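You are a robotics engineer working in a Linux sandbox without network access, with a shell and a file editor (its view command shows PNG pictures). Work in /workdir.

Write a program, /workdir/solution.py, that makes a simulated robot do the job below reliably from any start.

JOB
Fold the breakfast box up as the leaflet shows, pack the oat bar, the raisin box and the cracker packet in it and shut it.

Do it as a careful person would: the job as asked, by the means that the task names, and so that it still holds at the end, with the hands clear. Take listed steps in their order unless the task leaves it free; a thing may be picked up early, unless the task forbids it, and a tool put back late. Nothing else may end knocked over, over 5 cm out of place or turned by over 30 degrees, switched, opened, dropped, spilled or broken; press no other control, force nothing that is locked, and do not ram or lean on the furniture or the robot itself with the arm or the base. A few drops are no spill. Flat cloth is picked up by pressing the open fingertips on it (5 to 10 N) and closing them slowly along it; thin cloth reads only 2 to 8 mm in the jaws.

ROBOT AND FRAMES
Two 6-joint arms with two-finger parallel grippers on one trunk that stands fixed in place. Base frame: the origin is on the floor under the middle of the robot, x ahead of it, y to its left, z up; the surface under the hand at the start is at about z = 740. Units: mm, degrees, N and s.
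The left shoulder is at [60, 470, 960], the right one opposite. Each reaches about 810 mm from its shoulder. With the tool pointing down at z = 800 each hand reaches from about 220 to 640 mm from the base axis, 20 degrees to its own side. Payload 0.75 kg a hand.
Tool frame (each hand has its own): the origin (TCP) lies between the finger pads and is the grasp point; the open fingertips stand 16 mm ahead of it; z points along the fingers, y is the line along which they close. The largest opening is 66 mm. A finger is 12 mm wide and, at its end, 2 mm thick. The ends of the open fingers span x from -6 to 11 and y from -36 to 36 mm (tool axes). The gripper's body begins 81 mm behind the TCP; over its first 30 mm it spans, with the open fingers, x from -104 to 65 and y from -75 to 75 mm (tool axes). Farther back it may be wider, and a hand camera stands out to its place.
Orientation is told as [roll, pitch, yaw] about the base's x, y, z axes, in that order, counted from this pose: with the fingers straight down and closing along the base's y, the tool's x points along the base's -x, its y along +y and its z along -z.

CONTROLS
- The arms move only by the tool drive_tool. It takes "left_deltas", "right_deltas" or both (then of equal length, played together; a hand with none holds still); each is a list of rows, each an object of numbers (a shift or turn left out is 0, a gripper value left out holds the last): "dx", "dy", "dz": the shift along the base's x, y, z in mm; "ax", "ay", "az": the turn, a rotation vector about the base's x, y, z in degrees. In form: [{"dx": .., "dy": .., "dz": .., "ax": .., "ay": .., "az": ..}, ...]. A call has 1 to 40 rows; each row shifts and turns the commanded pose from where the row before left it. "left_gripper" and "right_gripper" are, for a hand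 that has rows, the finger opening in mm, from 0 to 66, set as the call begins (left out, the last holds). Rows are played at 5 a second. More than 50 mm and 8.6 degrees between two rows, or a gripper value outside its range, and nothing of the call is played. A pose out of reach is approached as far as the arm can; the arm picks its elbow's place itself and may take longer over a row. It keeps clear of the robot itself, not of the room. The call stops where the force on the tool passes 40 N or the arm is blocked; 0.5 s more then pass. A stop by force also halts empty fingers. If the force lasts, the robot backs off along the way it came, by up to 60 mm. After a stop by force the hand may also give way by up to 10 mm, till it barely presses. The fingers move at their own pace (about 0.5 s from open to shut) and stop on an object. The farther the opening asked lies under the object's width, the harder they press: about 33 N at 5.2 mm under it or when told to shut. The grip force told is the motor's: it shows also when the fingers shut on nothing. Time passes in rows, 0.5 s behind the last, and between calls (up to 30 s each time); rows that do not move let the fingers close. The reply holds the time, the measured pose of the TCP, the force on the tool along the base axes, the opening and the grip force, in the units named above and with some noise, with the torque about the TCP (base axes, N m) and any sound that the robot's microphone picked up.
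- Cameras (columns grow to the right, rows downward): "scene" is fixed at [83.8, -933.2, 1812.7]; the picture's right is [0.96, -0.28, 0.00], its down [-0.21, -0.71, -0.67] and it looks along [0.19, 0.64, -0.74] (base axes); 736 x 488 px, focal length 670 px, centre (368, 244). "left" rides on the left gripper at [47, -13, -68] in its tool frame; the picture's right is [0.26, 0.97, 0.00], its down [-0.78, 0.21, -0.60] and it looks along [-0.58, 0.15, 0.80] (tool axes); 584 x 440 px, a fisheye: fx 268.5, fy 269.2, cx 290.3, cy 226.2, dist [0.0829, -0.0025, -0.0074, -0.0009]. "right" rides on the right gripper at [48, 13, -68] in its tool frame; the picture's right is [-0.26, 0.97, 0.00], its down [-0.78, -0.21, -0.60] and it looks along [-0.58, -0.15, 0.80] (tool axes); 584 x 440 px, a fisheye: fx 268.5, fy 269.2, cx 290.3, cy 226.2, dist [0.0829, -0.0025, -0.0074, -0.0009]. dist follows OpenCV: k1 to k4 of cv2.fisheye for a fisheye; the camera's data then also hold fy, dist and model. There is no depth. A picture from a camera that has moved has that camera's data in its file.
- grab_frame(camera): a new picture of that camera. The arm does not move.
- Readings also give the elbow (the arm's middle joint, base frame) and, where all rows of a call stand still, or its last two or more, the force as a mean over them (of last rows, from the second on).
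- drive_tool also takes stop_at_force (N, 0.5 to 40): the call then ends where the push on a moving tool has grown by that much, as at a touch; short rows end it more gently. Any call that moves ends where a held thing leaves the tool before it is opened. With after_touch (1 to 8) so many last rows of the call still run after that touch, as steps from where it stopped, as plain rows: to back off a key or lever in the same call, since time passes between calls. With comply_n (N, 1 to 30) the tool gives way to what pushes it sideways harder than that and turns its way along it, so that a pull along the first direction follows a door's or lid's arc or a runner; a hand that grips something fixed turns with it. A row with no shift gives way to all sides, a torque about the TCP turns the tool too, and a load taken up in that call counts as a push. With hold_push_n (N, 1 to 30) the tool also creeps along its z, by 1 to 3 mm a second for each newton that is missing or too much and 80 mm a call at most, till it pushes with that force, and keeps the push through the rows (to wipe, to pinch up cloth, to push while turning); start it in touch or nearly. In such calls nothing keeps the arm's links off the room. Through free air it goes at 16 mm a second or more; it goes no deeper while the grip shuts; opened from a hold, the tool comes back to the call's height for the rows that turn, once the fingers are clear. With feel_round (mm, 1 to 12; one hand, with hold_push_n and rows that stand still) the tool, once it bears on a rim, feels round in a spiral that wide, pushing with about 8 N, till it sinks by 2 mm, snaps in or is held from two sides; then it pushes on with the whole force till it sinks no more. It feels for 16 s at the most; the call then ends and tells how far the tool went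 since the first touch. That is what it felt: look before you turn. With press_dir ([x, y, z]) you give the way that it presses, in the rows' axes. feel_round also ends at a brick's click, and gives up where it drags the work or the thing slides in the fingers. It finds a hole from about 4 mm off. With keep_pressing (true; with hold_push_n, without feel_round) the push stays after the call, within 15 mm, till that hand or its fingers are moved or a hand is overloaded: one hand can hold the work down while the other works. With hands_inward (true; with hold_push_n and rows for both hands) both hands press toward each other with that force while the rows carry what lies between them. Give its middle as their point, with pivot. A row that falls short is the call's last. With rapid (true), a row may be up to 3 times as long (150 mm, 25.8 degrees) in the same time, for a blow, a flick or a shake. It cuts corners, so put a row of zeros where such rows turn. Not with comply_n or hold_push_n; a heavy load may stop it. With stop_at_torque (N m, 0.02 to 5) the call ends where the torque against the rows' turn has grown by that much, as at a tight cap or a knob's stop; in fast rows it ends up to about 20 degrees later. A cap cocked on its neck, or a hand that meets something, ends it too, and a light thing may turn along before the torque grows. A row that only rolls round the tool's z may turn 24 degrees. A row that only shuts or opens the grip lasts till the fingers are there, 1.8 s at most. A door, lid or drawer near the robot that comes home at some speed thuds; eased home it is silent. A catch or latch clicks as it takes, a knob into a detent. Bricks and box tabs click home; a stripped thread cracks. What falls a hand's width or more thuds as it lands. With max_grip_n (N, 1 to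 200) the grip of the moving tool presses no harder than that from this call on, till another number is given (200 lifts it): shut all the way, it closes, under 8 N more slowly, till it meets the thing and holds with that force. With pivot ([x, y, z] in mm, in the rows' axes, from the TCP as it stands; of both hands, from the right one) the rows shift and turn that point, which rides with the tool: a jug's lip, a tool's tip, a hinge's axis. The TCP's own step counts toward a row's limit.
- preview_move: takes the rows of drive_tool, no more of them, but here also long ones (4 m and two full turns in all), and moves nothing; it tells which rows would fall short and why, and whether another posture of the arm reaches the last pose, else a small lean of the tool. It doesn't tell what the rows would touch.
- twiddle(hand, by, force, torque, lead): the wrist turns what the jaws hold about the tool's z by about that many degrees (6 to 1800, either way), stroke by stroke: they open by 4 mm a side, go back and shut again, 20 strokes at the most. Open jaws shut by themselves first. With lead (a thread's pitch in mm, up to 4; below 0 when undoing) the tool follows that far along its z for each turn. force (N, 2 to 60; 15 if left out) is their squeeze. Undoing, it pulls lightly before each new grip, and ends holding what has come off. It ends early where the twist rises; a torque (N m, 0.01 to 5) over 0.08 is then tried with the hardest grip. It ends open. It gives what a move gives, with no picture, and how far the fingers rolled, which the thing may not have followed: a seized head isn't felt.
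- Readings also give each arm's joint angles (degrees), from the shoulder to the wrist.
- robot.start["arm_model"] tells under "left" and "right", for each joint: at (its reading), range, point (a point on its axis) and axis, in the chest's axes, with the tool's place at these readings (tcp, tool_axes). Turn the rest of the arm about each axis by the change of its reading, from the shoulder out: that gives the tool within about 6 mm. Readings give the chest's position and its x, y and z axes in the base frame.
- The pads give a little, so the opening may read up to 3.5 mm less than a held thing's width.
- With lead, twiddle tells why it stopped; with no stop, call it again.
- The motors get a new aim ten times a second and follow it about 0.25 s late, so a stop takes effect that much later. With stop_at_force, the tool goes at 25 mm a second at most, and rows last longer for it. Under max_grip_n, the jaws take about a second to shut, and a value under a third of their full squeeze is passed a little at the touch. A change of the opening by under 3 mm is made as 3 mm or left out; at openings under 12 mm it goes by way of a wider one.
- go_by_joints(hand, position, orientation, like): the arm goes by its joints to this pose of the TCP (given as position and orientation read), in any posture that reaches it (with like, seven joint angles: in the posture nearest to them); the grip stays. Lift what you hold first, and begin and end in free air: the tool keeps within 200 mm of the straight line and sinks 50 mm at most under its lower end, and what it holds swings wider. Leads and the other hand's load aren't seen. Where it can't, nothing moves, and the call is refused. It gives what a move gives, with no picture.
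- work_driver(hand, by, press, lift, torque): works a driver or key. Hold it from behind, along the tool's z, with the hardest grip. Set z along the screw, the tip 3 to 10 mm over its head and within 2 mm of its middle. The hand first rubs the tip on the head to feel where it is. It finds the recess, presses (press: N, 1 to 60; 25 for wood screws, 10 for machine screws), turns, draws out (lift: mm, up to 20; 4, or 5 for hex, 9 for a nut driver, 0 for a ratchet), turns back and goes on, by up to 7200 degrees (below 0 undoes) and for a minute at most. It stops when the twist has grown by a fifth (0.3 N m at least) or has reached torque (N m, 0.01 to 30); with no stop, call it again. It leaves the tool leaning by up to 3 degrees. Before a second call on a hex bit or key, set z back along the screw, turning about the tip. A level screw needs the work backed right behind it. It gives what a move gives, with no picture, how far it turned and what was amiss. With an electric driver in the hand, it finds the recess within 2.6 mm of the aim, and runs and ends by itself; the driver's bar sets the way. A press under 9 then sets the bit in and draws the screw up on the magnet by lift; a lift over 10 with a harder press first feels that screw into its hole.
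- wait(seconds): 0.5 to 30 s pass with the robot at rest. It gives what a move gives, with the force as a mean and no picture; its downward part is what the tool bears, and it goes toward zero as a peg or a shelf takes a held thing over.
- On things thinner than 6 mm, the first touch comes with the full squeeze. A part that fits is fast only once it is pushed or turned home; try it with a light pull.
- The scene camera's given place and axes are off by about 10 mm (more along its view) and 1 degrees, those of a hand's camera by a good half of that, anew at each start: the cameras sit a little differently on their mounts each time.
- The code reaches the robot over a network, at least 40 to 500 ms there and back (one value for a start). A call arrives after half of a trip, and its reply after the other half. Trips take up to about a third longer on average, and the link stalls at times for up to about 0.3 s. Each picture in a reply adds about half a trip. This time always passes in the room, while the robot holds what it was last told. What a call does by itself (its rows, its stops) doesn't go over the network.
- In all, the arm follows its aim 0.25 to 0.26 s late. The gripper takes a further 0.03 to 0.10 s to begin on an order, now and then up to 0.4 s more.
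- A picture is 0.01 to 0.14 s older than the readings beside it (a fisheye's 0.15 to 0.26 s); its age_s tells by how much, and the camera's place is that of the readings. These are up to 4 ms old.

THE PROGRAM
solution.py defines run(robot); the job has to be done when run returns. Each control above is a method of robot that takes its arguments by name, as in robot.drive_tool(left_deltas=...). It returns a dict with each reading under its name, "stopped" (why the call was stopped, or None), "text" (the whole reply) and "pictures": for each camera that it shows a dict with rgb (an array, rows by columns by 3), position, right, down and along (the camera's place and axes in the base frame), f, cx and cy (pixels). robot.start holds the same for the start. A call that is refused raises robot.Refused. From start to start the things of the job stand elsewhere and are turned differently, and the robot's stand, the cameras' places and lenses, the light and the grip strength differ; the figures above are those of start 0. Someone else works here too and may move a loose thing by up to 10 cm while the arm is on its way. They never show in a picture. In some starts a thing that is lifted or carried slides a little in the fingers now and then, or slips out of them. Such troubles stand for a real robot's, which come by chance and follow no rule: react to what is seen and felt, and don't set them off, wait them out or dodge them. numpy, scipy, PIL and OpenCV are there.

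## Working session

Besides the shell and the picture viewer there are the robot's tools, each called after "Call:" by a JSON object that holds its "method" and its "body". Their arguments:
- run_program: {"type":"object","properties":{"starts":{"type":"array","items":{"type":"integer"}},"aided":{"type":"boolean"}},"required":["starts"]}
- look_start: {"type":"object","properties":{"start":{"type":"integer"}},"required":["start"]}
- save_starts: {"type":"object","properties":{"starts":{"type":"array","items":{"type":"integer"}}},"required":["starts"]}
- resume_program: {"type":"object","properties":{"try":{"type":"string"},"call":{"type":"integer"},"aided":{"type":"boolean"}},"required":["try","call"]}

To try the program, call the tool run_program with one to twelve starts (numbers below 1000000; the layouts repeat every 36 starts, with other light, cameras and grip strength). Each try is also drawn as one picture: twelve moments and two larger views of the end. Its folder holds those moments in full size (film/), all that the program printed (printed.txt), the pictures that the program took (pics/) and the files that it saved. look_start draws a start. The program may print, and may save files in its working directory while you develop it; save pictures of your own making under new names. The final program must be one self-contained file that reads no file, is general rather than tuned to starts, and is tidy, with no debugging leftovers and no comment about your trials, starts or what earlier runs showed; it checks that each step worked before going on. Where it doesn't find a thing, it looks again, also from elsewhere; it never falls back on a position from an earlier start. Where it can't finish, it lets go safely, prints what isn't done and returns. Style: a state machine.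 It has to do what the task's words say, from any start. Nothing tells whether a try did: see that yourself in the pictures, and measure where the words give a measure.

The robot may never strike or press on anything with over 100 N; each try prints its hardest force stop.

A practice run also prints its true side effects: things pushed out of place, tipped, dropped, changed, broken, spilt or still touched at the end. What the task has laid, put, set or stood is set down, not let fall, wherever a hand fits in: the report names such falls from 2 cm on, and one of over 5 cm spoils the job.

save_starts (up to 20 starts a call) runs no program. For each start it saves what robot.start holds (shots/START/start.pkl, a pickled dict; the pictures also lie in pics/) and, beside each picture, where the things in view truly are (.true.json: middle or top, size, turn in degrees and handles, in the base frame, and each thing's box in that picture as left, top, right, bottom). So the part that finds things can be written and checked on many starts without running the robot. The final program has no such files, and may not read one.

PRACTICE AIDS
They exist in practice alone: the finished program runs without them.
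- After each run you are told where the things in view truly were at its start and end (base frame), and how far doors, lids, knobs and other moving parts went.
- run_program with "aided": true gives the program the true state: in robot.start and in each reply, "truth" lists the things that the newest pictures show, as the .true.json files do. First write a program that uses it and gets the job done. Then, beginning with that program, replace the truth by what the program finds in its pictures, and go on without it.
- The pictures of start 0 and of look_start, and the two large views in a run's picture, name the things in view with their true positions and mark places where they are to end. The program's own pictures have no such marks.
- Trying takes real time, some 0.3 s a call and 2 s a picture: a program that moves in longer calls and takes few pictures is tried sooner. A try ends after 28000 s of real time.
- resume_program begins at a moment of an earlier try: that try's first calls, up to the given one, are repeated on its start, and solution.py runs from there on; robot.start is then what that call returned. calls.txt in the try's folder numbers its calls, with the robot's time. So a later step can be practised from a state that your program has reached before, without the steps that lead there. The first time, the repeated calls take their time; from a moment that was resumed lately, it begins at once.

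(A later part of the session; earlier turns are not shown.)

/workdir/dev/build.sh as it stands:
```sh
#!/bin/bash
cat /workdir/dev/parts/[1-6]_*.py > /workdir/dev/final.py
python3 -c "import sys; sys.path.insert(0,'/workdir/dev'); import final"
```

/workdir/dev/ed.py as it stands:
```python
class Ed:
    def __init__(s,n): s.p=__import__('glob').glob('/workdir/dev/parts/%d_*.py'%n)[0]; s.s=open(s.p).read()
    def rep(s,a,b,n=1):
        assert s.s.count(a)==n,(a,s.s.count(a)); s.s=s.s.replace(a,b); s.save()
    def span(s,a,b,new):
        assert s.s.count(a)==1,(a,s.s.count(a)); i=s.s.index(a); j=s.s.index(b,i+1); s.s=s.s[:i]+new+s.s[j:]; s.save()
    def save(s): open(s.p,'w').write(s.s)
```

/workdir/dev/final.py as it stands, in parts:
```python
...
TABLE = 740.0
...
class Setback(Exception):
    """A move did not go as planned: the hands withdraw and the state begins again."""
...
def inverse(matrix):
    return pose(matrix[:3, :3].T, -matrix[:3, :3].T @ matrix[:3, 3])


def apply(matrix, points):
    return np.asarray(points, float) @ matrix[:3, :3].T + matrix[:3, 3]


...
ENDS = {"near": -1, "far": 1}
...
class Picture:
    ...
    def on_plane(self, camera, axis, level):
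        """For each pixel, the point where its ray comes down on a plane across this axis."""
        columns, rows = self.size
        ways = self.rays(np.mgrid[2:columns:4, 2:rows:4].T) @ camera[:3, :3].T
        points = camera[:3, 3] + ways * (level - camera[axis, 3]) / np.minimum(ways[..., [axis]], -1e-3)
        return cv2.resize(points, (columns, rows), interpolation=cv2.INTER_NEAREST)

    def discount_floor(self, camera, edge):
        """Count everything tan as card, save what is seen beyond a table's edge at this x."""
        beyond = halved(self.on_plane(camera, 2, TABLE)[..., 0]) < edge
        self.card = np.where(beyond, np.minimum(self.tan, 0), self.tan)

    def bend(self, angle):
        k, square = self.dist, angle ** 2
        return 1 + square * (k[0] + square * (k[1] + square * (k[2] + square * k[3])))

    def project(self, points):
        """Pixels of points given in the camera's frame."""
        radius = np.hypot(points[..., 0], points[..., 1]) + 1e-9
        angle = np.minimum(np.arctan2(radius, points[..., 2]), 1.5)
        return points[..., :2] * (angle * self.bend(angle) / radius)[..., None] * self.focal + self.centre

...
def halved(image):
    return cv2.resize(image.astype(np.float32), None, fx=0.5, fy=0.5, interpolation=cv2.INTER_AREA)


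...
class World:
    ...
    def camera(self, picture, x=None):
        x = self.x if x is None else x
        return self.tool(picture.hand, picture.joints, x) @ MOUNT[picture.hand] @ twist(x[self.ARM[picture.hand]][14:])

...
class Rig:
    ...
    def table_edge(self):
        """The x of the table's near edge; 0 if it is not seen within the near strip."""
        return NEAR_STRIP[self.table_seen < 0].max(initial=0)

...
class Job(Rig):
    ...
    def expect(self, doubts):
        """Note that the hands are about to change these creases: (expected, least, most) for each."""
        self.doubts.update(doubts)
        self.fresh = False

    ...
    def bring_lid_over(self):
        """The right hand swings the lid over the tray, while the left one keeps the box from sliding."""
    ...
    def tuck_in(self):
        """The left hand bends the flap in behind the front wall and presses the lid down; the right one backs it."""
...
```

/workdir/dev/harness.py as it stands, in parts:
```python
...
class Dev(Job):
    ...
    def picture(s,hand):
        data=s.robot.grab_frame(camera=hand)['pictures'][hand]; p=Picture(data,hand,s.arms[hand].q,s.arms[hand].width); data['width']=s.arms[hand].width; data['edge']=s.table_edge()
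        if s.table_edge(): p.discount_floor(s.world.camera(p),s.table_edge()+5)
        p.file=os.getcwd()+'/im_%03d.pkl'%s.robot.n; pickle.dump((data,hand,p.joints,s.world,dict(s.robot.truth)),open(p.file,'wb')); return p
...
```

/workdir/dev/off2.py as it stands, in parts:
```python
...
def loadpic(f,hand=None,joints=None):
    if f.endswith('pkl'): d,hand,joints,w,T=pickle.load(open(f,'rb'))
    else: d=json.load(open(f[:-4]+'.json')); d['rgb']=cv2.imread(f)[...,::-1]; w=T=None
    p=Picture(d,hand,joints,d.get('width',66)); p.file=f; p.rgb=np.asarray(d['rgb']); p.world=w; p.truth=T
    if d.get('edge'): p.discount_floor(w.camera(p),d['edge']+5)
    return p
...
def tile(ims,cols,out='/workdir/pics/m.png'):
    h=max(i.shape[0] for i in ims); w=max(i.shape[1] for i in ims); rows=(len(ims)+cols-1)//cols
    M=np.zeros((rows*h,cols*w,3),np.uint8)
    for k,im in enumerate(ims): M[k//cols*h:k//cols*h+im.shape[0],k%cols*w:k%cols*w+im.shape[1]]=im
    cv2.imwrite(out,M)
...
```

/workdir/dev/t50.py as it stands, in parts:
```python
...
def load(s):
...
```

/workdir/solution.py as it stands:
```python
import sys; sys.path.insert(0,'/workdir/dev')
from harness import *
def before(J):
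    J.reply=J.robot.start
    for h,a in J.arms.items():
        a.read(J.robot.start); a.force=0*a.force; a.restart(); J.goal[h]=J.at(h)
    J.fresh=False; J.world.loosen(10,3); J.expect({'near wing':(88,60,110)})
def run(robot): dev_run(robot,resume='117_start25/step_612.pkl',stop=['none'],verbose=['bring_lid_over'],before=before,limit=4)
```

Call:
{"method": "resume_program", "body": {"try": "runs/116_start25", "call": 613, "aided": true}}

```text
start 25: the program ran to its end; ended at 1343 s after 129 calls; force stops 0; side effects: none; picture: runs/123_start25/film.png
truly, at the start (base frame, mm): breakfast box middle [386.0, -86.0, 741.0], turned 178.0 degrees; oat bar middle [346.0, 238.0, 750.0], turned 49.0 degrees; breakfast box inside top [386.0, -87.0, 743.0], turned 178.0 degrees; raisin box middle [572.0, 153.0, 749.0], turned -70.0 degrees; cracker packet middle [522.0, 309.0, 750.0], turned -132.0 degrees; breakfast box right side middle [266.0, -81.0, 741.0], turned to 0.0 degrees (shut 90.0, open 0.0); breakfast box right front ear middle [271.0, 46.0, 741.0], turned to -0.0 degrees (shut 90.0, open 0.0); breakfast box inner wall middle [394.0, 94.0, 741.0], turned to 0.0 degrees (shut 90.0, open 0.0); breakfast box front wall middle [391.0, 40.0, 741.0], turned to -0.0 degrees (shut 90.0, open 0.0); breakfast box wall top middle [393.0, 67.0, 741.0], turned to 0.0 degrees (shut 90.0, open 0.0); breakfast box right back ear middle [261.0, -206.0, 741.0], turned to 0.0 degrees (shut 90.0, open 0.0); breakfast box back wall middle [381.0, -211.0, 741.0], turned to -0.0 degrees (shut 90.0, open 0.0); breakfast box left front ear middle [512.0, 37.0, 741.0], turned to -0.0 degrees (shut 90.0, open 0.0); breakfast box left side middle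 [507.0, -91.0, 741.0], turned to 0.0 degrees (shut 90.0, open 0.0); breakfast box left back ear middle [502.0, -216.0, 741.0], turned to 0.0 degrees (shut 90.0, open 0.0); breakfast box right lid wing middle [266.0, -331.0, 741.0], turned to 0.0 degrees (shut 90.0, open 0.0)
truly, at the end (base frame, mm): breakfast box middle [400.0, 155.0, 741.0], turned -175.0 degrees; oat bar middle [418.0, 119.0, 753.0], turned 8.0 degrees; breakfast box inside top [400.0, 153.0, 743.0], turned -175.0 degrees; raisin box middle [440.0, 199.0, 752.0], turned 98.0 degrees; cracker packet middle [369.0, 193.0, 753.0], turned 96.0 degrees; breakfast box wall top middle [392.0, 253.0, 790.0], turned to 81.0 degrees (shut 90.0, open 0.0); breakfast box lid flap middle [418.0, -67.0, 958.0], turned to 59.6 degrees (shut 90.0, open 0.0); breakfast box front wall middle [392.0, 256.0, 766.0], turned to 89.5 degrees (shut 90.0, open 0.0); breakfast box inner wall middle [393.0, 249.0, 767.0], turned to 98.1 degrees (shut 90.0, open 0.0); breakfast box lid middle [415.0, -30.0, 857.0], turned to 19.6 degrees (shut 90.0, open 0.0); breakfast box left side middle [497.0, 162.0, 766.0], turned to 89.8 degrees (shut 90.0, open 0.0); breakfast box right side middle [304.0, 147.0, 766.0], turned to 88.6 degrees (shut 90.0, open 0.0); breakfast box right lid wing middle [317.0, -24.0, 869.0], turned to 73.2 degrees (shut 90.0, open 0.0); breakfast box left lid wing middle [503.0, -8.0, 869.0], turned to 96.7 degrees (shut 90.0, open 0.0); breakfast box left back ear middle [478.0, 62.0, 766.0], turned to 89.8 degrees (shut 90.0, open 0.0); breakfast box right back ear middle [338.0, 50.0, 766.0], turned to 87.9 degrees (shut 90.0, open 0.0)
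truly, parts that move: breakfast box right side turns from 90 (shut) to 0 (open) degrees: 0 at the start, 0 to 149.9 on the way, 88.6 at the end; breakfast box right front ear turns from 90 (shut) to 0 (open) degrees: -0 at the start, -36.9 to 165.1 on the way, 89.9 at the end; breakfast box inner wall turns from 90 (shut) to 0 (open) degrees: 0 at the start, 0 to 108 on the way, 98.1 at the end; breakfast box front wall turns from 90 (shut) to 0 (open) degrees: -0 at the start, -0.2 to 90.8 on the way, 89.5 at the end; breakfast box wall top turns from 90 (shut) to 0 (open) degrees: 0 at the start, -0.6 to 103.6 on the way, 81 at the end; breakfast box right back ear turns from 90 (shut) to 0 (open) degrees: 0 at the start, -36.8 to 165.1 on the way, 87.9 at the end; breakfast box back wall turns from 90 (shut) to 0 (open) degrees: -0 at the start, -0.7 to 91 on the way, 42.7 at the end; breakfast box left front ear turns from 90 (shut) to 0 (open) degrees: -0 at the start, -77.6 to 165.4 on the way, 89.6 at the end
Setback at shutting the lid: the lid does not pass into the tray
Setback at shutting the lid: the lid does not pass into the tray
Setback at shutting the lid: the lid does not pass into the tray
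Setback at shutting the lid: the lid does not pass into the tray
Gave up (setbacks at shutting the lid: 4 tries). Not done: shutting the lid.
```

```bash
cd /workdir; cut -c1-220 runs/123_start25/log.txt
```

```text
SHUT 612
  survey 615 t1074 [384 157 0.2] err [-0.2 4.6 0.2]  0/0 nw 90/87.2
  > bring_lid_over
    bring_lid_over:4 616 l [0.3 129 55] e [0.4 -0.9 -0.1] F [2, 0, 4] w0 back=19.5 lid=-1.2 384.0 152.0
    bring_lid_over:6 618 l [-0.5 108 28] e [-0.5 0.7 -1.9] F [-6, 2, 4] w0 back=19.5 lid=-1.2 384.0 152.0
    bring_lid_over:8 619 r [-0.1 -396 46] e [0.0 -0.3 -5.2] F [-5, 0, 4] w0 back=19.5 lid=-1.2 384.0 152.0
    bring_lid_over:9 620 r [-0.4 -321 53] e [-0.4 1.1 2.0] F [-6, -3, 3] w0 back=19.5 lid=-1.2 384.0 152.0
    bring_lid_over:10 621 r [1.7 -145 225] e [1.7 0.1 1.1] F [-6, -7, 1] w0 back=19.5 lid=7.3 384.0 152.0
    bring_lid_over:11 622 r [3.4 -128 151] e [3.4 -2.2 3.3] F [0, -2, 3] w0 back=76.6 lid=7.2 384.0 153.0
    bring_lid_over:19 623 r [1.9 -66 144] e [1.8 -1.2 1.1] F [-7, -9, 2] w0 back=90.5 lid=19.5 384.0 156.0
    bring_lid_over:19 624 r [4.9 -33 123] e [4.8 -3.0 4.1] F [-8, -12, 5] w0 back=90.5 lid=41.0 385.0 157.0
    bring_lid_over:19 625 r [33 -14.6 122] e [32 -8.1 39] F [-10, -25, 25] w0 back=90.9 lid=41.2 407.0 173.0
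    bring_lid_over:23 626 r [0.9 -391 70] e [0.8 0.9 0.5] F [7, 2, -5] w0 back=90.9 lid=17.0 393.0 158.0
PRINT Setback at shutting the lid: the lid does not pass into the tray
  > let_go
SHUT 630
  survey 633 t1113 [392 155 3.8] err [-0.8 4.6 0.8]  0/0 back 38/37.7 lid 17/16.5
  > bring_lid_over
    bring_lid_over:4 634 l [1.0 129 55] e [1.0 -0.7 -0.2] F [3, 0, 3] w0 back=37.7 lid=16.5 393.0 150.0
    bring_lid_over:6 636 l [-2.8 107 29] e [-2.8 0.2 -0.9] F [-6, 2, 4] w0 back=37.7 lid=16.5 393.0 150.0
    bring_lid_over:8 637 r [0.3 -319 203] e [0.2 0.8 -0.1] F [1, 1, 3] w0 back=37.7 lid=16.5 393.0 150.0
    bring_lid_over:9 638 r [0.7 -262 159] e [0.8 -0.3 -0.0] F [-6, -4, 2] w0 back=37.7 lid=16.5 393.0 150.0
    bring_lid_over:10 639 r [0.8 -146 225] e [0.7 -1.2 2.0] F [-7, -6, 1] w0 back=37.7 lid=22.5 393.0 150.0
    bring_lid_over:11 640 r [3.6 -128 150] e [3.5 -2.0 2.2] F [2, 0, 4] w0 back=66.4 lid=22.7 393.0 150.0
    bring_lid_over:19 641 r [0.2 -65 143] e [0.1 -0.4 0.1] F [-7, -8, 1] w0 back=86.3 lid=28.4 393.0 150.0
    bring_lid_over:19 642 r [3.1 -31 125] e [3.0 -1.7 5.3] F [-9, -12, 6] w0 back=90.5 lid=41.3 395.0 155.0
    bring_lid_over:19 643 r [30 -16.3 124] e [29 -9.8 40] F [-11, -22, 24] w0 back=91.0 lid=41.8 416.0 169.0
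    bring_lid_over:23 644 r [1.6 -392 72] e [1.6 -0.2 2.4] F [7, 3, -6] w0 back=91.0 lid=18.9 404.0 156.0
PRINT Setback at shutting the lid: the lid does not pass into the tray
  > let_go
SHUT 648
  survey 651 t1152 [404 154 8.8] err [0.0 5.3 0.8]  0/0 back 39/39.8 lid 19/18.2 nw 82/77.1 fw 101/96.8
  > move_box
SHUT 661
  survey 664 t1178 [388 156 1.8] err [0.3 4.5 0.8]  0/0 nw 81/77.1 fw 101/96.8
  > bring_lid_over
    bring_lid_over:4 665 l [-0.6 129 53] e [-0.6 -0.6 -2.1] F [1, 1, 4] w0 back=39.3 lid=18.2 388.0 151.0
    bring_lid_over:6 667 l [-0.7 107 28] e [-0.6 0.3 -1.5] F [-5, 2, 4] w0 back=39.3 lid=18.2 388.0 151.0
    bring_lid_over:8 668 r [2.5 -309 215] e [2.4 -1.0 0.5] F [1, 1, 4] w0 back=39.3 lid=18.2 388.0 151.0
    bring_lid_over:9 669 r [0.5 -252 168] e [0.5 0.8 0.4] F [-6, -4, 3] w0 back=39.3 lid=18.2 388.0 151.0
    bring_lid_over:10 670 r [0.4 -146 225] e [0.4 -1.7 1.2] F [-6, -7, 0] w0 back=39.3 lid=23.3 388.0 151.0
    bring_lid_over:11 671 r [1.4 -126 148] e [1.4 -0.2 0.4] F [-2, -3, 2] w0 back=66.1 lid=23.7 388.0 151.0
    bring_lid_over:19 672 r [-0.0 -65 144] e [-0.0 -0.2 1.0] F [-6, -8, 3] w0 back=85.4 lid=29.5 388.0 151.0
    bring_lid_over:19 673 r [1.6 -31 125] e [1.5 -1.9 5.3] F [-8, -12, 6] w0 back=90.5 lid=41.7 390.0 155.0
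    bring_lid_over:19 674 r [29 -14.2 124] e [28 -7.7 41] F [-12, -23, 24] w0 back=90.9 lid=42.0 412.0 171.0
    bring_lid_over:23 675 r [2.7 -393 70] e [2.6 -0.8 -0.1] F [6, 2, -6] w0 back=42.3 lid=19.7 399.0 156.0
PRINT Setback at shutting the lid: the lid does not pass into the tray
  > let_go
SHUT 679
  survey 682 t1217 [398 154 5.8] err [-0.6 4.6 0.8]  0/0 back 40/40.7 lid 21/19.1 fw 102/96.8
  > move_box
SHUT 692
  survey 695 t1243 [389 155 2.0] err [-0.7 4.5 0.0]  0/0 fw 101/96.8
  > bring_lid_over
    bring_lid_over:4 696 l [0.2 132 55] e [0.2 2.0 0.1] F [2, 0, 4] w0 back=40.4 lid=19.0 390.0 151.0
    bring_lid_over:6 698 l [-0.4 108 29] e [-0.4 0.5 -1.0] F [-5, 2, 4] w0 back=40.4 lid=19.0 390.0 151.0
    bring_lid_over:8 699 r [1.7 -299 219] e [1.7 1.3 -1.6] F [1, 0, 3] w0 back=40.4 lid=19.0 390.0 151.0
    bring_lid_over:9 700 r [1.1 -247 173] e [1.2 -0.1 1.6] F [-6, -4, 1] w0 back=40.4 lid=19.0 390.0 151.0
    bring_lid_over:10 701 r [0.5 -146 224] e [0.5 -1.2 0.2] F [-7, -7, 1] w0 back=40.4 lid=23.8 390.0 151.0
    bring_lid_over:11 702 r [1.1 -126 151] e [1.1 -0.1 3.6] F [1, 0, 3] w0 back=65.7 lid=24.3 390.0 151.0
    bring_lid_over:19 703 r [-0.3 -65 144] e [-0.3 -0.2 1.1] F [-6, -7, 3] w0 back=85.0 lid=30.0 390.0 151.0
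    bring_lid_over:19 704 r [2.6 -31 125] e [2.5 -1.1 5.3] F [-7, -12, 6] w0 back=90.5 lid=41.7 392.0 156.0
    bring_lid_over:19 705 r [29 -14.5 124] e [28 -8.1 41] F [-12, -24, 25] w0 back=90.9 lid=42.1 413.0 171.0
    bring_lid_over:23 706 r [0.8 -391 71] e [0.7 0.5 1.5] F [7, 2, -5] w0 back=42.6 lid=20.0 400.0 156.0
PRINT Setback at shutting the lid: the lid does not pass into the tray
  > let_go
SHUT 710
  survey 713 t1282 [400 152 6.0] err [-1.4 2.2 1.0]  0/0 back 38/40.9 lid 24/19.4 fw 102/96.7
  > move_box
SHUT 723
  survey 726 t1309 [390 160 1.7] err [-0.5 4.9 0.7]  0/0 fw 101/96.7
  > bring_lid_over
    bring_lid_over:4 727 l [0.1 131 56] e [0.1 1.1 0.6] F [1, 0, 4] w0 back=40.4 lid=19.3 390.0 155.0
    bring_lid_over:6 729 l [-1.5 108 29] e [-1.5 1.0 -1.0] F [-6, 1, 5] w0 back=40.4 lid=19.3 390.0 155.0
    bring_lid_over:8 730 r [1.7 -299 219] e [1.6 0.6 -1.3] F [2, 0, 4] w0 back=40.4 lid=19.3 390.0 155.0
    bring_lid_over:9 731 r [-0.6 -248 171] e [-0.6 -0.9 -0.4] F [-6, -5, 2] w0 back=40.4 lid=19.3 390.0 155.0
    bring_lid_over:10 732 r [-0.1 -147 224] e [-0.2 -2.7 0.1] F [-6, -7, 0] w0 back=40.4 lid=23.9 390.0 155.0
    bring_lid_over:11 733 r [0.4 -127 151] e [0.3 -1.2 3.8] F [2, 1, 4] w0 back=63.5 lid=26.9 390.0 155.0
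    bring_lid_over:19 734 r [-1.7 -65 144] e [-1.8 -0.9 1.2] F [-7, -9, 2] w0 back=84.4 lid=30.5 390.0 155.0
    bring_lid_over:19 735 r [1.8 -30 124] e [1.6 -0.8 4.5] F [-8, -11, 6] w0 back=90.5 lid=41.8 392.0 161.0
    bring_lid_over:19 736 r [27 -14.4 123] e [26 -7.9 40] F [-11, -24, 25] w0 back=90.8 lid=42.1 413.0 177.0
    bring_lid_over:23 737 r [0.2 -392 70] e [0.2 -0.2 0.0] F [6, 3, -7] w0 back=42.7 lid=20.2 400.0 162.0
  > let_go
PRINT Gave up (setbacks at shutting the lid: 4 tries). Not done: shutting the lid.
END 741 t 1343.2
```

View /workdir/runs/123_start25/film.png

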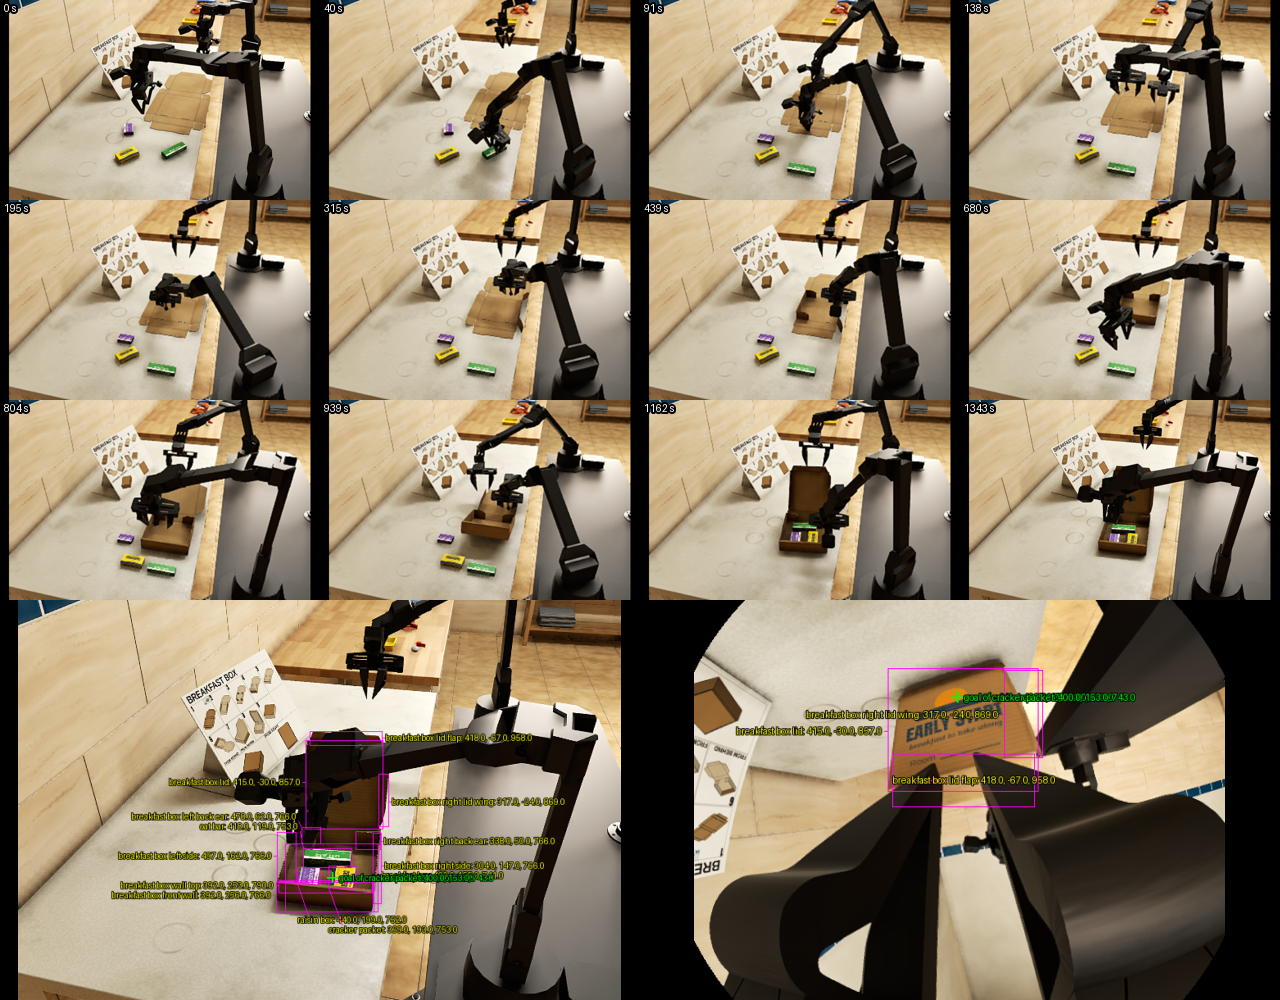

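```bash
cd /workdir/dev; python3 - <<'E'
from ed import Ed
e=Ed(6)
e.rep('''            self.bring_lid_over()
            self.tuck_in()
''','''            if not self.bring_lid_over():
                for end in ENDS:
                    del self.attempts[end + " wing"]
                    self.expect({end + " wing": (88, 45, 110)})
                return "wings"
            self.tuck_in()
''')
e.rep('''        """The right hand swings the lid over the tray, while the left one keeps the box from sliding."""
''','''        """The right hand swings the lid over the tray, which the left one keeps from sliding; False if a wing jams."""
''')
e.rep('''                raise Setback("the lid does not pass into the tray")
''','''                return False
        return True
''')
E
bash build.sh; awk 'length>120' final.py; sed -i "s/verbose=\['bring_lid_over'\]/verbose=['bring_lid_over','lower_lid','fold_wing']/" ../solution.py
```

```text
(no output)
```

Call:
{"method": "resume_program", "body": {"try": "runs/116_start25", "call": 613, "aided": true}}

```text
start 25: the program ran to its end; ended at 1304 s after 139 calls; force stops 5, the hardest at 40 N; side effects: none; picture: runs/124_start25/film.png
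truly, at the start (base frame, mm): breakfast box middle [386.0, -86.0, 741.0], turned 178.0 degrees; oat bar middle [346.0, 238.0, 750.0], turned 49.0 degrees; breakfast box inside top [386.0, -87.0, 743.0], turned 178.0 degrees; raisin box middle [572.0, 153.0, 749.0], turned -70.0 degrees; cracker packet middle [522.0, 309.0, 750.0], turned -132.0 degrees; breakfast box right side middle [266.0, -81.0, 741.0], turned to 0.0 degrees (shut 90.0, open 0.0); breakfast box right front ear middle [271.0, 46.0, 741.0], turned to -0.0 degrees (shut 90.0, open 0.0); breakfast box inner wall middle [394.0, 94.0, 741.0], turned to 0.0 degrees (shut 90.0, open 0.0); breakfast box front wall middle [391.0, 40.0, 741.0], turned to -0.0 degrees (shut 90.0, open 0.0); breakfast box wall top middle [393.0, 67.0, 741.0], turned to 0.0 degrees (shut 90.0, open 0.0); breakfast box right back ear middle [261.0, -206.0, 741.0], turned to 0.0 degrees (shut 90.0, open 0.0); breakfast box back wall middle [381.0, -211.0, 741.0], turned to -0.0 degrees (shut 90.0, open 0.0); breakfast box left front ear middle [512.0, 37.0, 741.0], turned to -0.0 degrees (shut 90.0, open 0.0); breakfast box left side middle [507.0, -91.0, 741.0], turned to 0.0 degrees (shut 90.0, open 0.0); breakfast box left back ear middle [502.0, -216.0, 741.0], turned to 0.0 degrees (shut 90.0, open 0.0); breakfast box right lid wing middle [266.0, -331.0, 741.0], turned to 0.0 degrees (shut 90.0, open 0.0)
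truly, at the end (base frame, mm): breakfast box middle [396.0, 128.0, 741.0], turned -175.0 degrees; oat bar middle [411.0, 53.0, 761.0], turned 5.0 degrees; breakfast box inside top [396.0, 126.0, 743.0], turned -175.0 degrees; raisin box middle [430.0, 125.0, 752.0], turned 94.0 degrees; cracker packet middle [363.0, 156.0, 753.0], turned 94.0 degrees; breakfast box lid flap middle [420.0, -150.0, 917.0], turned to 60.3 degrees (shut 90.0, open 0.0); breakfast box lid middle [414.0, -85.0, 831.0], turned to 14.8 degrees (shut 90.0, open 0.0); breakfast box right lid wing middle [319.0, -82.0, 847.0], turned to 82.5 degrees (shut 90.0, open 0.0); breakfast box left lid wing middle [503.0, -67.0, 847.0], turned to 96.8 degrees (shut 90.0, open 0.0); breakfast box left back ear middle [474.0, 34.0, 765.0], turned to 86.3 degrees (shut 90.0, open 0.0); breakfast box right back ear middle [336.0, 22.0, 765.0], turned to 85.9 degrees (shut 90.0, open 0.0); breakfast box back wall middle [407.0, 6.0, 753.0], turned to 28.8 degrees (shut 90.0, open 0.0); breakfast box left side middle [492.0, 136.0, 766.0], turned to 90.8 degrees (shut 90.0, open 0.0); breakfast box right side middle [300.0, 120.0, 766.0], turned to 90.5 degrees (shut 90.0, open 0.0); breakfast box wall top middle [388.0, 226.0, 790.0], turned to 80.8 degrees (shut 90.0, open 0.0); breakfast box inner wall middle [388.0, 222.0, 767.0], turned to 98.3 degrees (shut 90.0, open 0.0)
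truly, parts that move: breakfast box right side turns from 90 (shut) to 0 (open) degrees: 0 at the start, 0 to 91.4 on the way, 90.5 at the end; breakfast box right front ear turns from 90 (shut) to 0 (open) degrees: -0 at the start, -0 to 89.6 on the way, 89.6 at the end; breakfast box inner wall turns from 90 (shut) to 0 (open) degrees: 0 at the start, 0 to 99.2 on the way, 98.3 at the end; breakfast box front wall turns from 90 (shut) to 0 (open) degrees: -0 at the start, -0 to 90.5 on the way, 89.5 at the end; breakfast box wall top turns from 90 (shut) to 0 (open) degrees: 0 at the start, 0 to 80.8 on the way, 80.8 at the end; breakfast box right back ear turns from 90 (shut) to 0 (open) degrees: 0 at the start, 0 to 98.9 on the way, 85.9 at the end; breakfast box back wall turns from 90 (shut) to 0 (open) degrees: -0 at the start, -0 to 90.9 on the way, 28.8 at the end; breakfast box left front ear turns from 90 (shut) to 0 (open) degrees: -0 at the start, -0 to 89.6 on the way, 89.6 at the end
Setback at packing: stopped in row 3 (left hand): the force on the tool passed its limit at 40 N (the readings are from after the stop); the commanded pose is now the measured one
Setback at packing: stopped in row 3 (left hand): the force on the tool passed its limit at 40 N (the readings are from after the stop); the commanded pose is now the measured one
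Setback at packing: stopped in row 3 (left hand): the force on the tool passed its limit at 40 N (the readings are from after the stop); the commanded pose is now the measured one
Setback at packing: stopped in row 3 (left hand): the force on the tool passed its limit at 40 N (the readings are from after the stop); the commanded pose is now the measured one
Gave up (setbacks at packing: 4 tries). Not done: packing, shutting the lid.
```

```bash
cd /workdir; cut -c1-200 runs/124_start25/log.txt
```

```text
SHUT 612
  survey 615 t1074 [384 157 0.2] err [-0.2 4.6 0.2]  0/0 nw 90/87.2
  > bring_lid_over
    bring_lid_over:4 616 l [0.3 129 55] e [0.4 -0.9 -0.1] F [1, 0, 4] w0 back=19.5 lid=-1.2 384.0 152.0
    bring_lid_over:6 618 l [-1.0 108 29] e [-1.0 0.7 -1.4] F [-6, 1, 4] w0 back=19.5 lid=-1.2 384.0 152.0
    bring_lid_over:8 619 r [0.0 -396 46] e [0.2 -0.1 -4.8] F [-4, 0, 4] w0 back=19.5 lid=-1.2 384.0 152.0
    bring_lid_over:9 620 r [-0.6 -322 52] e [-0.6 0.2 1.3] F [-4, -3, 4] w0 back=19.5 lid=-1.2 384.0 152.0
    bring_lid_over:10 621 r [2.5 -143 224] e [2.4 1.5 0.9] F [-7, -6, -1] w0 back=75.1 lid=7.3 384.0 152.0
    bring_lid_over:11 622 r [2.3 -128 150] e [2.3 -1.8 2.5] F [0, -3, 2] w0 back=76.7 lid=7.1 384.0 153.0
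    bring_lid_over:19 623 r [1.8 -65 143] e [1.6 -0.9 0.7] F [-6, -10, 2] w0 back=90.5 lid=19.7 384.0 156.0
    bring_lid_over:19 624 r [4.9 -32 123] e [4.7 -2.3 3.8] F [-7, -13, 6] w0 back=90.5 lid=41.1 386.0 158.0
    bring_lid_over:19 625 r [33 -14.1 123] e [32 -7.6 39] F [-10, -26, 25] w0 back=90.9 lid=41.2 408.0 174.0
    bring_lid_over:23 626 r [0.2 -391 70] e [0.1 1.1 0.3] F [6, 2, -6] w0 back=39.4 lid=17.2 392.0 157.0
WINGS 626
  survey 629 t1107 [392 141 4.6] err [-0.5 6.4 0.6]  0/0 back 67/36.2 lid -7/15.8 ns 93/90.2 nw 102/82.6 fw 104/96.9
TUCK 629
PACK 629
  packets 631 oat [403 91 6.0]e[2.6 5.3 0.6]
PACK 631
  survey 634 t1116 [390 105 4.1] err [-1.7 -30 0.1]  0/0 back 70/36.2 lid -17/15.8 ns 98/90.2 nw 101/82.6 fs 87/(89.9)
  packets 636 oat [403 91 5.0]e[3.2 4.8 0.4] cra [361 168 -90]e[2.0 5.3 -3.6]
  > move_packet oat bar
  packets 639 oat [400 89 6.0]e[0.5 3.4 1.0]
  packets 649 oat [399 61 185]e[5.3 0.4 1.0]
PACK 649
  survey 652 t1152 [389 107 4.5] err [-3.4 -27 0.5]  0/0 back 66/28.4 lid -19/15.3 ns 99/90.6 nw 101/82.5 fs 86/(90.9) fw 110/96.8
  packets 654 rai [431 169 95]e[2.6 4.9 0.5]
  > move_packet raisin box
  packets 657 rai [428 167 96]e[0.2 3.4 0.8]
  packets 667 rai [428 138 96]e[2.7 6.5 1.5]
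PACK 667
  survey 670 t1180 [387 133 5.0] err [-3.6 -1.1 1.0]  0/0 back 59/28.5 lid -20/15.1 ns 98/90.6 nw 98/82.5 fw 109/96.8
  packets 672 oat [394 63 186]e[1.4 1.9 1.5]
  > move_packet oat bar
  > nudge_packet oat bar
   STOP 678 stopped in row 3 (left hand): the force on the tool passed its limit at 40 N (the readings are from after the stop); the commanded pose is now the mea
PRINT Setback at packing: stopped in row 3 (left hand): the force on the tool passed its limit at 40 N (the readings are from after the stop); the commanded pose is now the measured one
  > let_go
PACK 682
  survey 688 t1207 [389 138 4.9] err [-3.0 4.6 -0.1]  0/0 back 57/28.6 lid -19/15.1 ns 95/90.6 nw 95/82.5 fw 110/96.8
  packets 690 oat [397 61 187]e[2.5 1.4 2.7]
  > move_packet oat bar
  > nudge_packet oat bar
   STOP 696 stopped in row 3 (left hand): the force on the tool passed its limit at 40 N (the readings are from after the stop); the commanded pose is now the mea
PRINT Setback at packing: stopped in row 3 (left hand): the force on the tool passed its limit at 40 N (the readings are from after the stop); the commanded pose is now the measured one
  > let_go
PACK 700
  survey 704 t1232 [392 136 5.0] err [-1.0 4.4 0.0]  0/0 back 55/28.6 lid -17/15.1 nw 93/82.5 fw 108/96.8
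  packets 706 oat [402 59 185]e[3.9 1.3 0.1]
  > move_packet oat bar
  > nudge_packet oat bar
   STOP 712 stopped in row 3 (left hand): the force on the tool passed its limit at 40 N (the readings are from after the stop); the commanded pose is now the mea
PRINT Setback at packing: stopped in row 3 (left hand): the force on the tool passed its limit at 40 N (the readings are from after the stop); the commanded pose is now the measured one
  > let_go
PACK 716
  survey 722 t1258 [394 135 5.2] err [-0.9 4.7 0.2]  0/0 back 52/28.7 lid -15/14.9 nw 91/82.5 fw 105/96.8
  packets 724 oat [408 55 185]e[4.5 1.9 0.1]
  > move_packet oat bar
  > nudge_packet oat bar
   STOP 730 stopped in row 3 (left hand): the force on the tool passed its limit at 40 N (the readings are from after the stop); the commanded pose is now the mea
PRINT Setback at packing: stopped in row 3 (left hand): the force on the tool passed its limit at 40 N (the readings are from after the stop); the commanded pose is now the measured one
  > let_go
PACK 734
  survey 739 t1284 [395 134 5.3] err [0.2 5.0 0.3]  0/0 back 49/28.7 lid -11/14.9 nw 91/82.5 fw 104/96.8
  packets 741 oat [420 55 184]e[9.5 2.2 -1.3]
  > move_packet oat bar
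  > nudge_packet oat bar
   STOP 747 stopped in row 3 (left hand): the force on the tool passed its limit at 40 N (the readings are from after the stop); the commanded pose is now the mea
  > let_go
PRINT Gave up (setbacks at packing: 4 tries). Not done: packing, shutting the lid.
END 751 t 1303.8
```

```bash
cd /workdir/dev; cat show.py; ls ../runs/124_start25/*.pkl | head -20; cat t32.py
```

```text
import sys; from off2 import *
d=sorted(glob.glob('/workdir/runs/%s*'%sys.argv[1]))[0]; fs=sorted(glob.glob(d+'/im_*.pkl'))
sel=[f for f in fs if int(f[-7:-4]) in map(int,sys.argv[3].split(','))] if ',' in sys.argv[3] else fs[-int(sys.argv[3]):]
ims=[]
for f in sel:
    p=loadpic(f); w=p.world; o=d+'/obs_%03d.pkl'
    for k in (0,1):
        if os.path.exists(o%(int(f[-7:-4])+k)): w=pickle.load(open(o%(int(f[-7:-4])+k),'rb'))[-1]; break
    ims.append(draw(w,p,float(sys.argv[4]) if len(sys.argv)>4 else 1))
tile(ims,int(sys.argv[2]))
../runs/124_start25/im_614.pkl
../runs/124_start25/im_615.pkl
../runs/124_start25/im_617.pkl
../runs/124_start25/im_628.pkl
../runs/124_start25/im_629.pkl
../runs/124_start25/im_631.pkl
../runs/124_start25/im_633.pkl
../runs/124_start25/im_634.pkl
../runs/124_start25/im_636.pkl
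../runs/124_start25/im_639.pkl
../runs/124_start25/im_649.pkl
../runs/124_start25/im_651.pkl
../runs/124_start25/im_652.pkl
../runs/124_start25/im_654.pkl
../runs/124_start25/im_657.pkl
../runs/124_start25/im_667.pkl
../runs/124_start25/im_669.pkl
../runs/124_start25/im_670.pkl
../runs/124_start25/im_672.pkl
../runs/124_start25/im_687.pkl
from off2 import *
from multiprocessing import Pool
def one(f):
    b,pics,doubts,panels,T,w0=pickle.load(open(f,'rb'))
    if len(pics)<2 or not doubts: return None
    ps=[loadpic(*q) for q in pics]; ok=b.observe(ps,doubts,panels); out=[]
    n=max(t['n'] for t in T.values())
    for k in doubts:
        t=T.get('breakfast box '+TN[k])
        if t and t['n']>=n-1: out.append((k,b.angles()[k],t['now']))
    return f[14:-4],ok,b.fit,b.place()-w0.place(),out
fs=[f for r in sys.argv[1].split(',') for f in sorted(glob.glob('/workdir/runs/%s*/obs_*.pkl'%r))]
R=[r for r in Pool(2).map(one,fs) if r]
E={}
for f,ok,fit,dp,out in R:
    for k,a,t in out: E.setdefault(k.split()[-1],[]).append(a-t)
    bad=['%s %.0f/%.0f'%(SH[k],a,t) for k,a,t in out if abs(a-t)>(7 if 'ear' not in k else 15)]
    if bad or not ok: print(f,ok,fit,*bad)
print(len(R),'fit',np.mean([r[2] for r in R],0),'dp',np.mean([r[3] for r in R],0),{k:'%.1f'%np.median(np.abs(v)) for k,v in E.items()})
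```

```bash
cd /workdir/dev; python3 show.py 124 2 614,615,628,629,633,634; cat off2.py
```

```text
from harness import *
import glob
def loadpic(f,hand=None,joints=None):
    if f.endswith('pkl'): d,hand,joints,w,T=pickle.load(open(f,'rb'))
    else: d=json.load(open(f[:-4]+'.json')); d['rgb']=cv2.imread(f)[...,::-1]; w=T=None
    p=Picture(d,hand,joints,d.get('width',66)); p.file=f; p.rgb=np.asarray(d['rgb']); p.world=w; p.truth=T
    if d.get('edge'): p.discount_floor(w.camera(p),d['edge']+5)
    return p
def evid(p): return cv2.resize(cv2.cvtColor((p.card*127+128).astype(np.uint8),cv2.COLOR_GRAY2BGR),None,fx=2,fy=2)[::-1,::-1]
def tile(ims,cols,out='/workdir/pics/m.png'):
    h=max(i.shape[0] for i in ims); w=max(i.shape[1] for i in ims); rows=(len(ims)+cols-1)//cols
    M=np.zeros((rows*h,cols*w,3),np.uint8)
    for k,im in enumerate(ims): M[k//cols*h:k//cols*h+im.shape[0],k%cols*w:k%cols*w+im.shape[1]]=im
    cv2.imwrite(out,M)
def draw(w,p,scale=1):
    im=cv2.resize(p.rgb[...,::-1].copy(),None,fx=scale,fy=scale,interpolation=cv2.INTER_CUBIC if scale>1 else cv2.INTER_AREA)
    px=p.project(apply(inverse(w.camera(p))@w.box(),box_outline(w.angles())))
    for o in np.split(px,OUTLINE_STARTS): cv2.polylines(im,[np.round(((o+.5)*scale-.5)*16).astype(np.int32)],True,(255,0,0),1,cv2.LINE_AA,4)
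    im=im[::-1,::-1].copy(); cv2.putText(im,os.path.basename(p.file)[:-4],(3,14),0,0.5,(0,255,255),1); return im
np.set_printoptions(precision=1,suppress=True,linewidth=200)
```

View /workdir/pics/m.png

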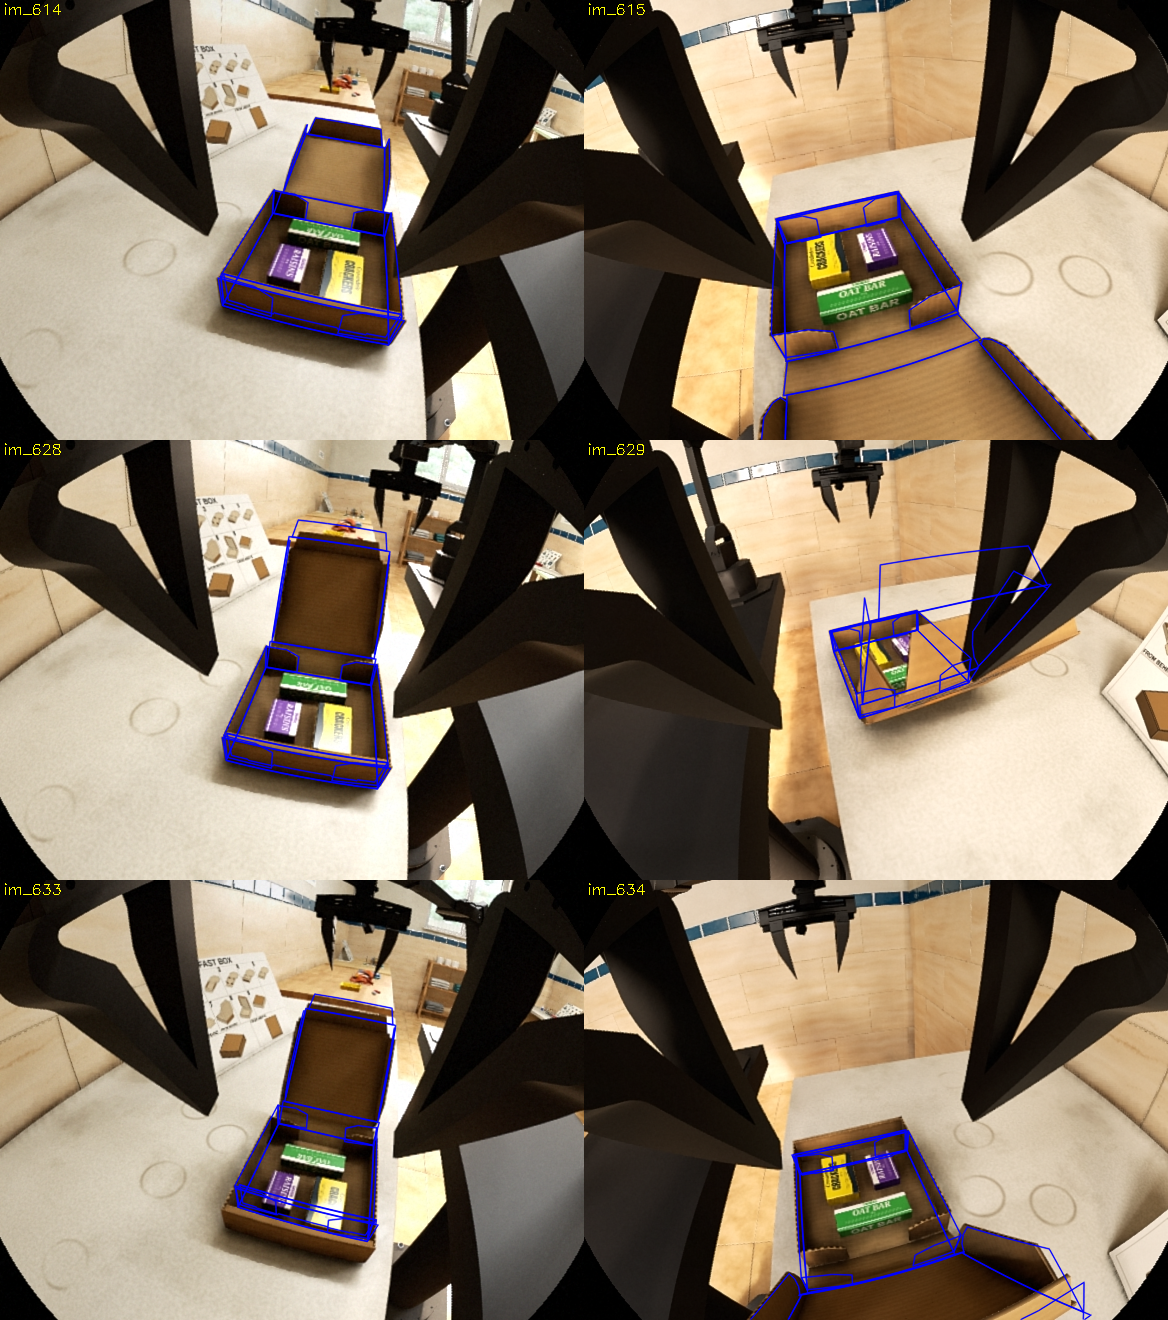

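```bash
cd /workdir/dev; cat > t61.py <<'E'
from off2 import *
ims=[]
for d in sorted(glob.glob('/workdir/runs/1[01]*'))[::-1]:
    fs=sorted(glob.glob(d+'/obs_*.pkl'))
    if len(fs)<20 or any(d.split('_')[-1]==n for n,_ in ims): continue
    b,pics,doubts,panels,T,w=pickle.load(open(fs[-1],'rb'))
    if len(pics)<2: continue
    ps=[loadpic(*q) for q in pics]
    g=np.stack(np.broadcast_arrays(np.arange(1100,0,-5)[:,None],np.arange(1000,-1200,-5),TABLE),-1).astype(float)
    out=[]
    for p in ps:
        px=p.project(apply(inverse(w.camera(p)),g)).astype(np.float32)
        out.append(cv2.remap(p.rgb[...,::-1].copy(),px[...,0],px[...,1],cv2.INTER_LINEAR))
    im=np.where((g[...,1:2]<100),out[0],out[1]).copy()
    for y in range(-1000,1001,200): cv2.line(im,((1000-y)//5,0),((1000-y)//5,8),(255,0,0)); cv2.putText(im,str(y),((1000-y)//5-14,20),0,0.3,(255,0,0))
    for x in range(200,1001,200): cv2.putText(im,'-'+str(x),(0,(1100-x)//5+3),0,0.3,(255,0,0))
    cv2.putText(im,d.split('/')[-1],(150,210),0,0.4,(0,255,255))
    ims.append((d.split('_')[-1],im))
    if len(ims)==12: break
tile([i for _,i in ims],3)
E
python3 t61.py
```

```text
(no output)
```

View /workdir/pics/m.png

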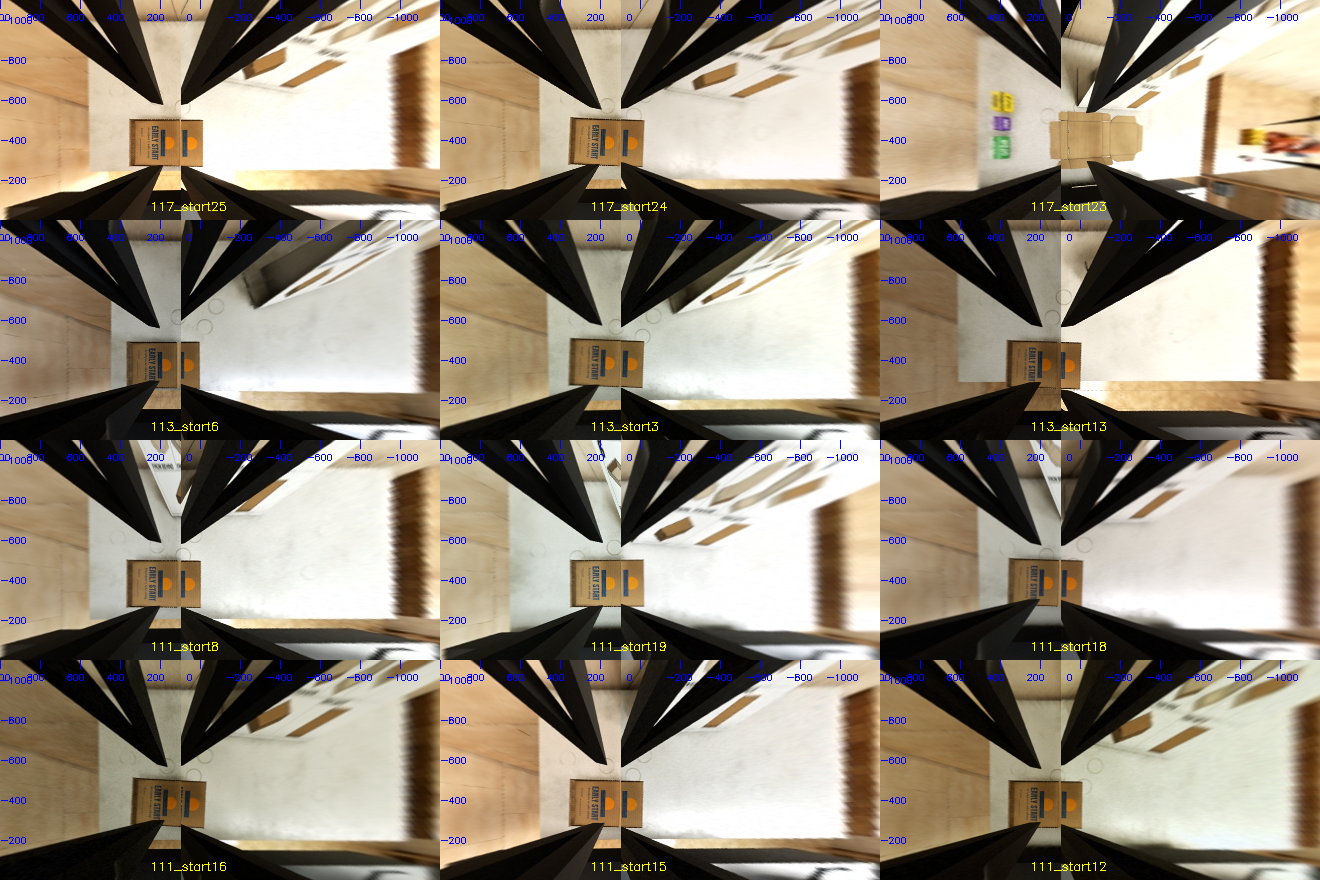

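```bash
cd /workdir/dev; sed -i 's/ok,b.fit,b.place/ok,getattr(b,"fit",(0,0)),b.place/' t32.py; time python3 t32.py 113,117,123,124 > /tmp/before.txt; cat /tmp/before.txt
python3 - <<'E'
from ed import Ed
e=Ed(3)
e.span('''    def discount_floor(self, camera, edge):''','''    def bend(self, angle):''','''    def discount_room(self, camera, edge):
        """Count nothing as card that is seen beyond the table; the x of its near edge is 0 if it is not known."""
        x, y, _ = cv2.split(halved(self.on_plane(camera, 2, TABLE)))
        beyond = (x < edge + 5) | (x > TABLE_ENDS["far"]) | (y < TABLE_ENDS["right"]) | (y > TABLE_ENDS["left"])
        card = self.tan if edge else self.card
        self.card = np.where(beyond, np.minimum(card, 0), card)

''')
e.rep('''# The table's near edge may lie anywhere in this range of x.
NEAR_STRIP = np.arange(240, 321, 5)
''','''# The table's near edge may lie anywhere in this range of x; its top reaches at least to the other ends.
NEAR_STRIP = np.arange(240, 321, 5)
TABLE_ENDS = {"far": 880, "right": -820, "left": 430}
''')
e=Ed(5)
e.rep('''        if self.table_edge():
            picture.discount_floor(self.world.camera(picture), self.table_edge() + 5)
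''','''        picture.discount_room(self.world.camera(picture), self.table_edge())
''')
e=Ed(6)
e.rep("pictures[0].discount_floor(","pictures[0].discount_room(")
E
sed -i 's/        if s.table_edge(): p.discount_floor(s.world.camera(p),s.table_edge()+5)/        p.discount_room(s.world.camera(p),s.table_edge())/' harness.py
sed -i "s/    if d.get('edge'): p.discount_floor(w.camera(p),d\['edge'\]+5)/    if w: p.discount_room(w.camera(p),d.get('edge',0))/" off2.py; grep -n discount harness.py off2.py; bash build.sh; echo AFTER; python3 t32.py 113,117,123,124
```

```text
113_start13/obs_343 True (0, 0) top 72/80
113_start13/obs_614 True (0, 0) tuck 72/85
113_start3/obs_394 True (0, 0) top 71/80
113_start6/obs_364 True (0, 0) top 70/80
117_start23/obs_191 True (0, 0) nfe -32/0 nbe -21/0
117_start24/obs_387 True (0, 0) top 71/80
117_start24/obs_639 True (0, 0) tuck 65/85
117_start25/obs_372 True (0, 0) top 92/80
117_start25/obs_635 True (0, 0) tuck 59/85
124_start25/obs_629 True (0, 0) back 67/36 lid -7/16 nw 102/83 fw 104/97
115 fit [0. 0.] dp [-0.  0.  0.] {'ear': '1.0', 'inner': '1.5', 'front': '0.9', 'top': '6.1', 'back': '1.1', 'lid': '1.1', 'wing': '2.6', 'tuck': '4.4'}
harness.py:39:        p.discount_room(s.world.camera(p),s.table_edge())
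off2.py:7:    if w: p.discount_room(w.camera(p),d.get('edge',0))
AFTER
113_start13/obs_343 True (0, 0) top 72/80
113_start13/obs_614 True (0, 0) tuck 72/85
113_start3/obs_394 True (0, 0) top 71/80
113_start6/obs_364 True (0, 0) top 70/80
117_start23/obs_191 True (0, 0) nfe -32/0 nbe -21/0
117_start24/obs_387 True (0, 0) top 71/80
117_start24/obs_639 True (0, 0) tuck 65/85
117_start25/obs_372 True (0, 0) top 92/80
117_start25/obs_635 True (0, 0) tuck 59/85
115 fit [0. 0.] dp [ 0. -0.  0.] {'ear': '1.0', 'inner': '1.5', 'front': '0.9', 'top': '6.1', 'back': '1.1', 'lid': '1.1', 'wing': '2.6', 'tuck': '4.4'}
real	0m58.952s
user	1m39.711s
sys	0m1.063s
```

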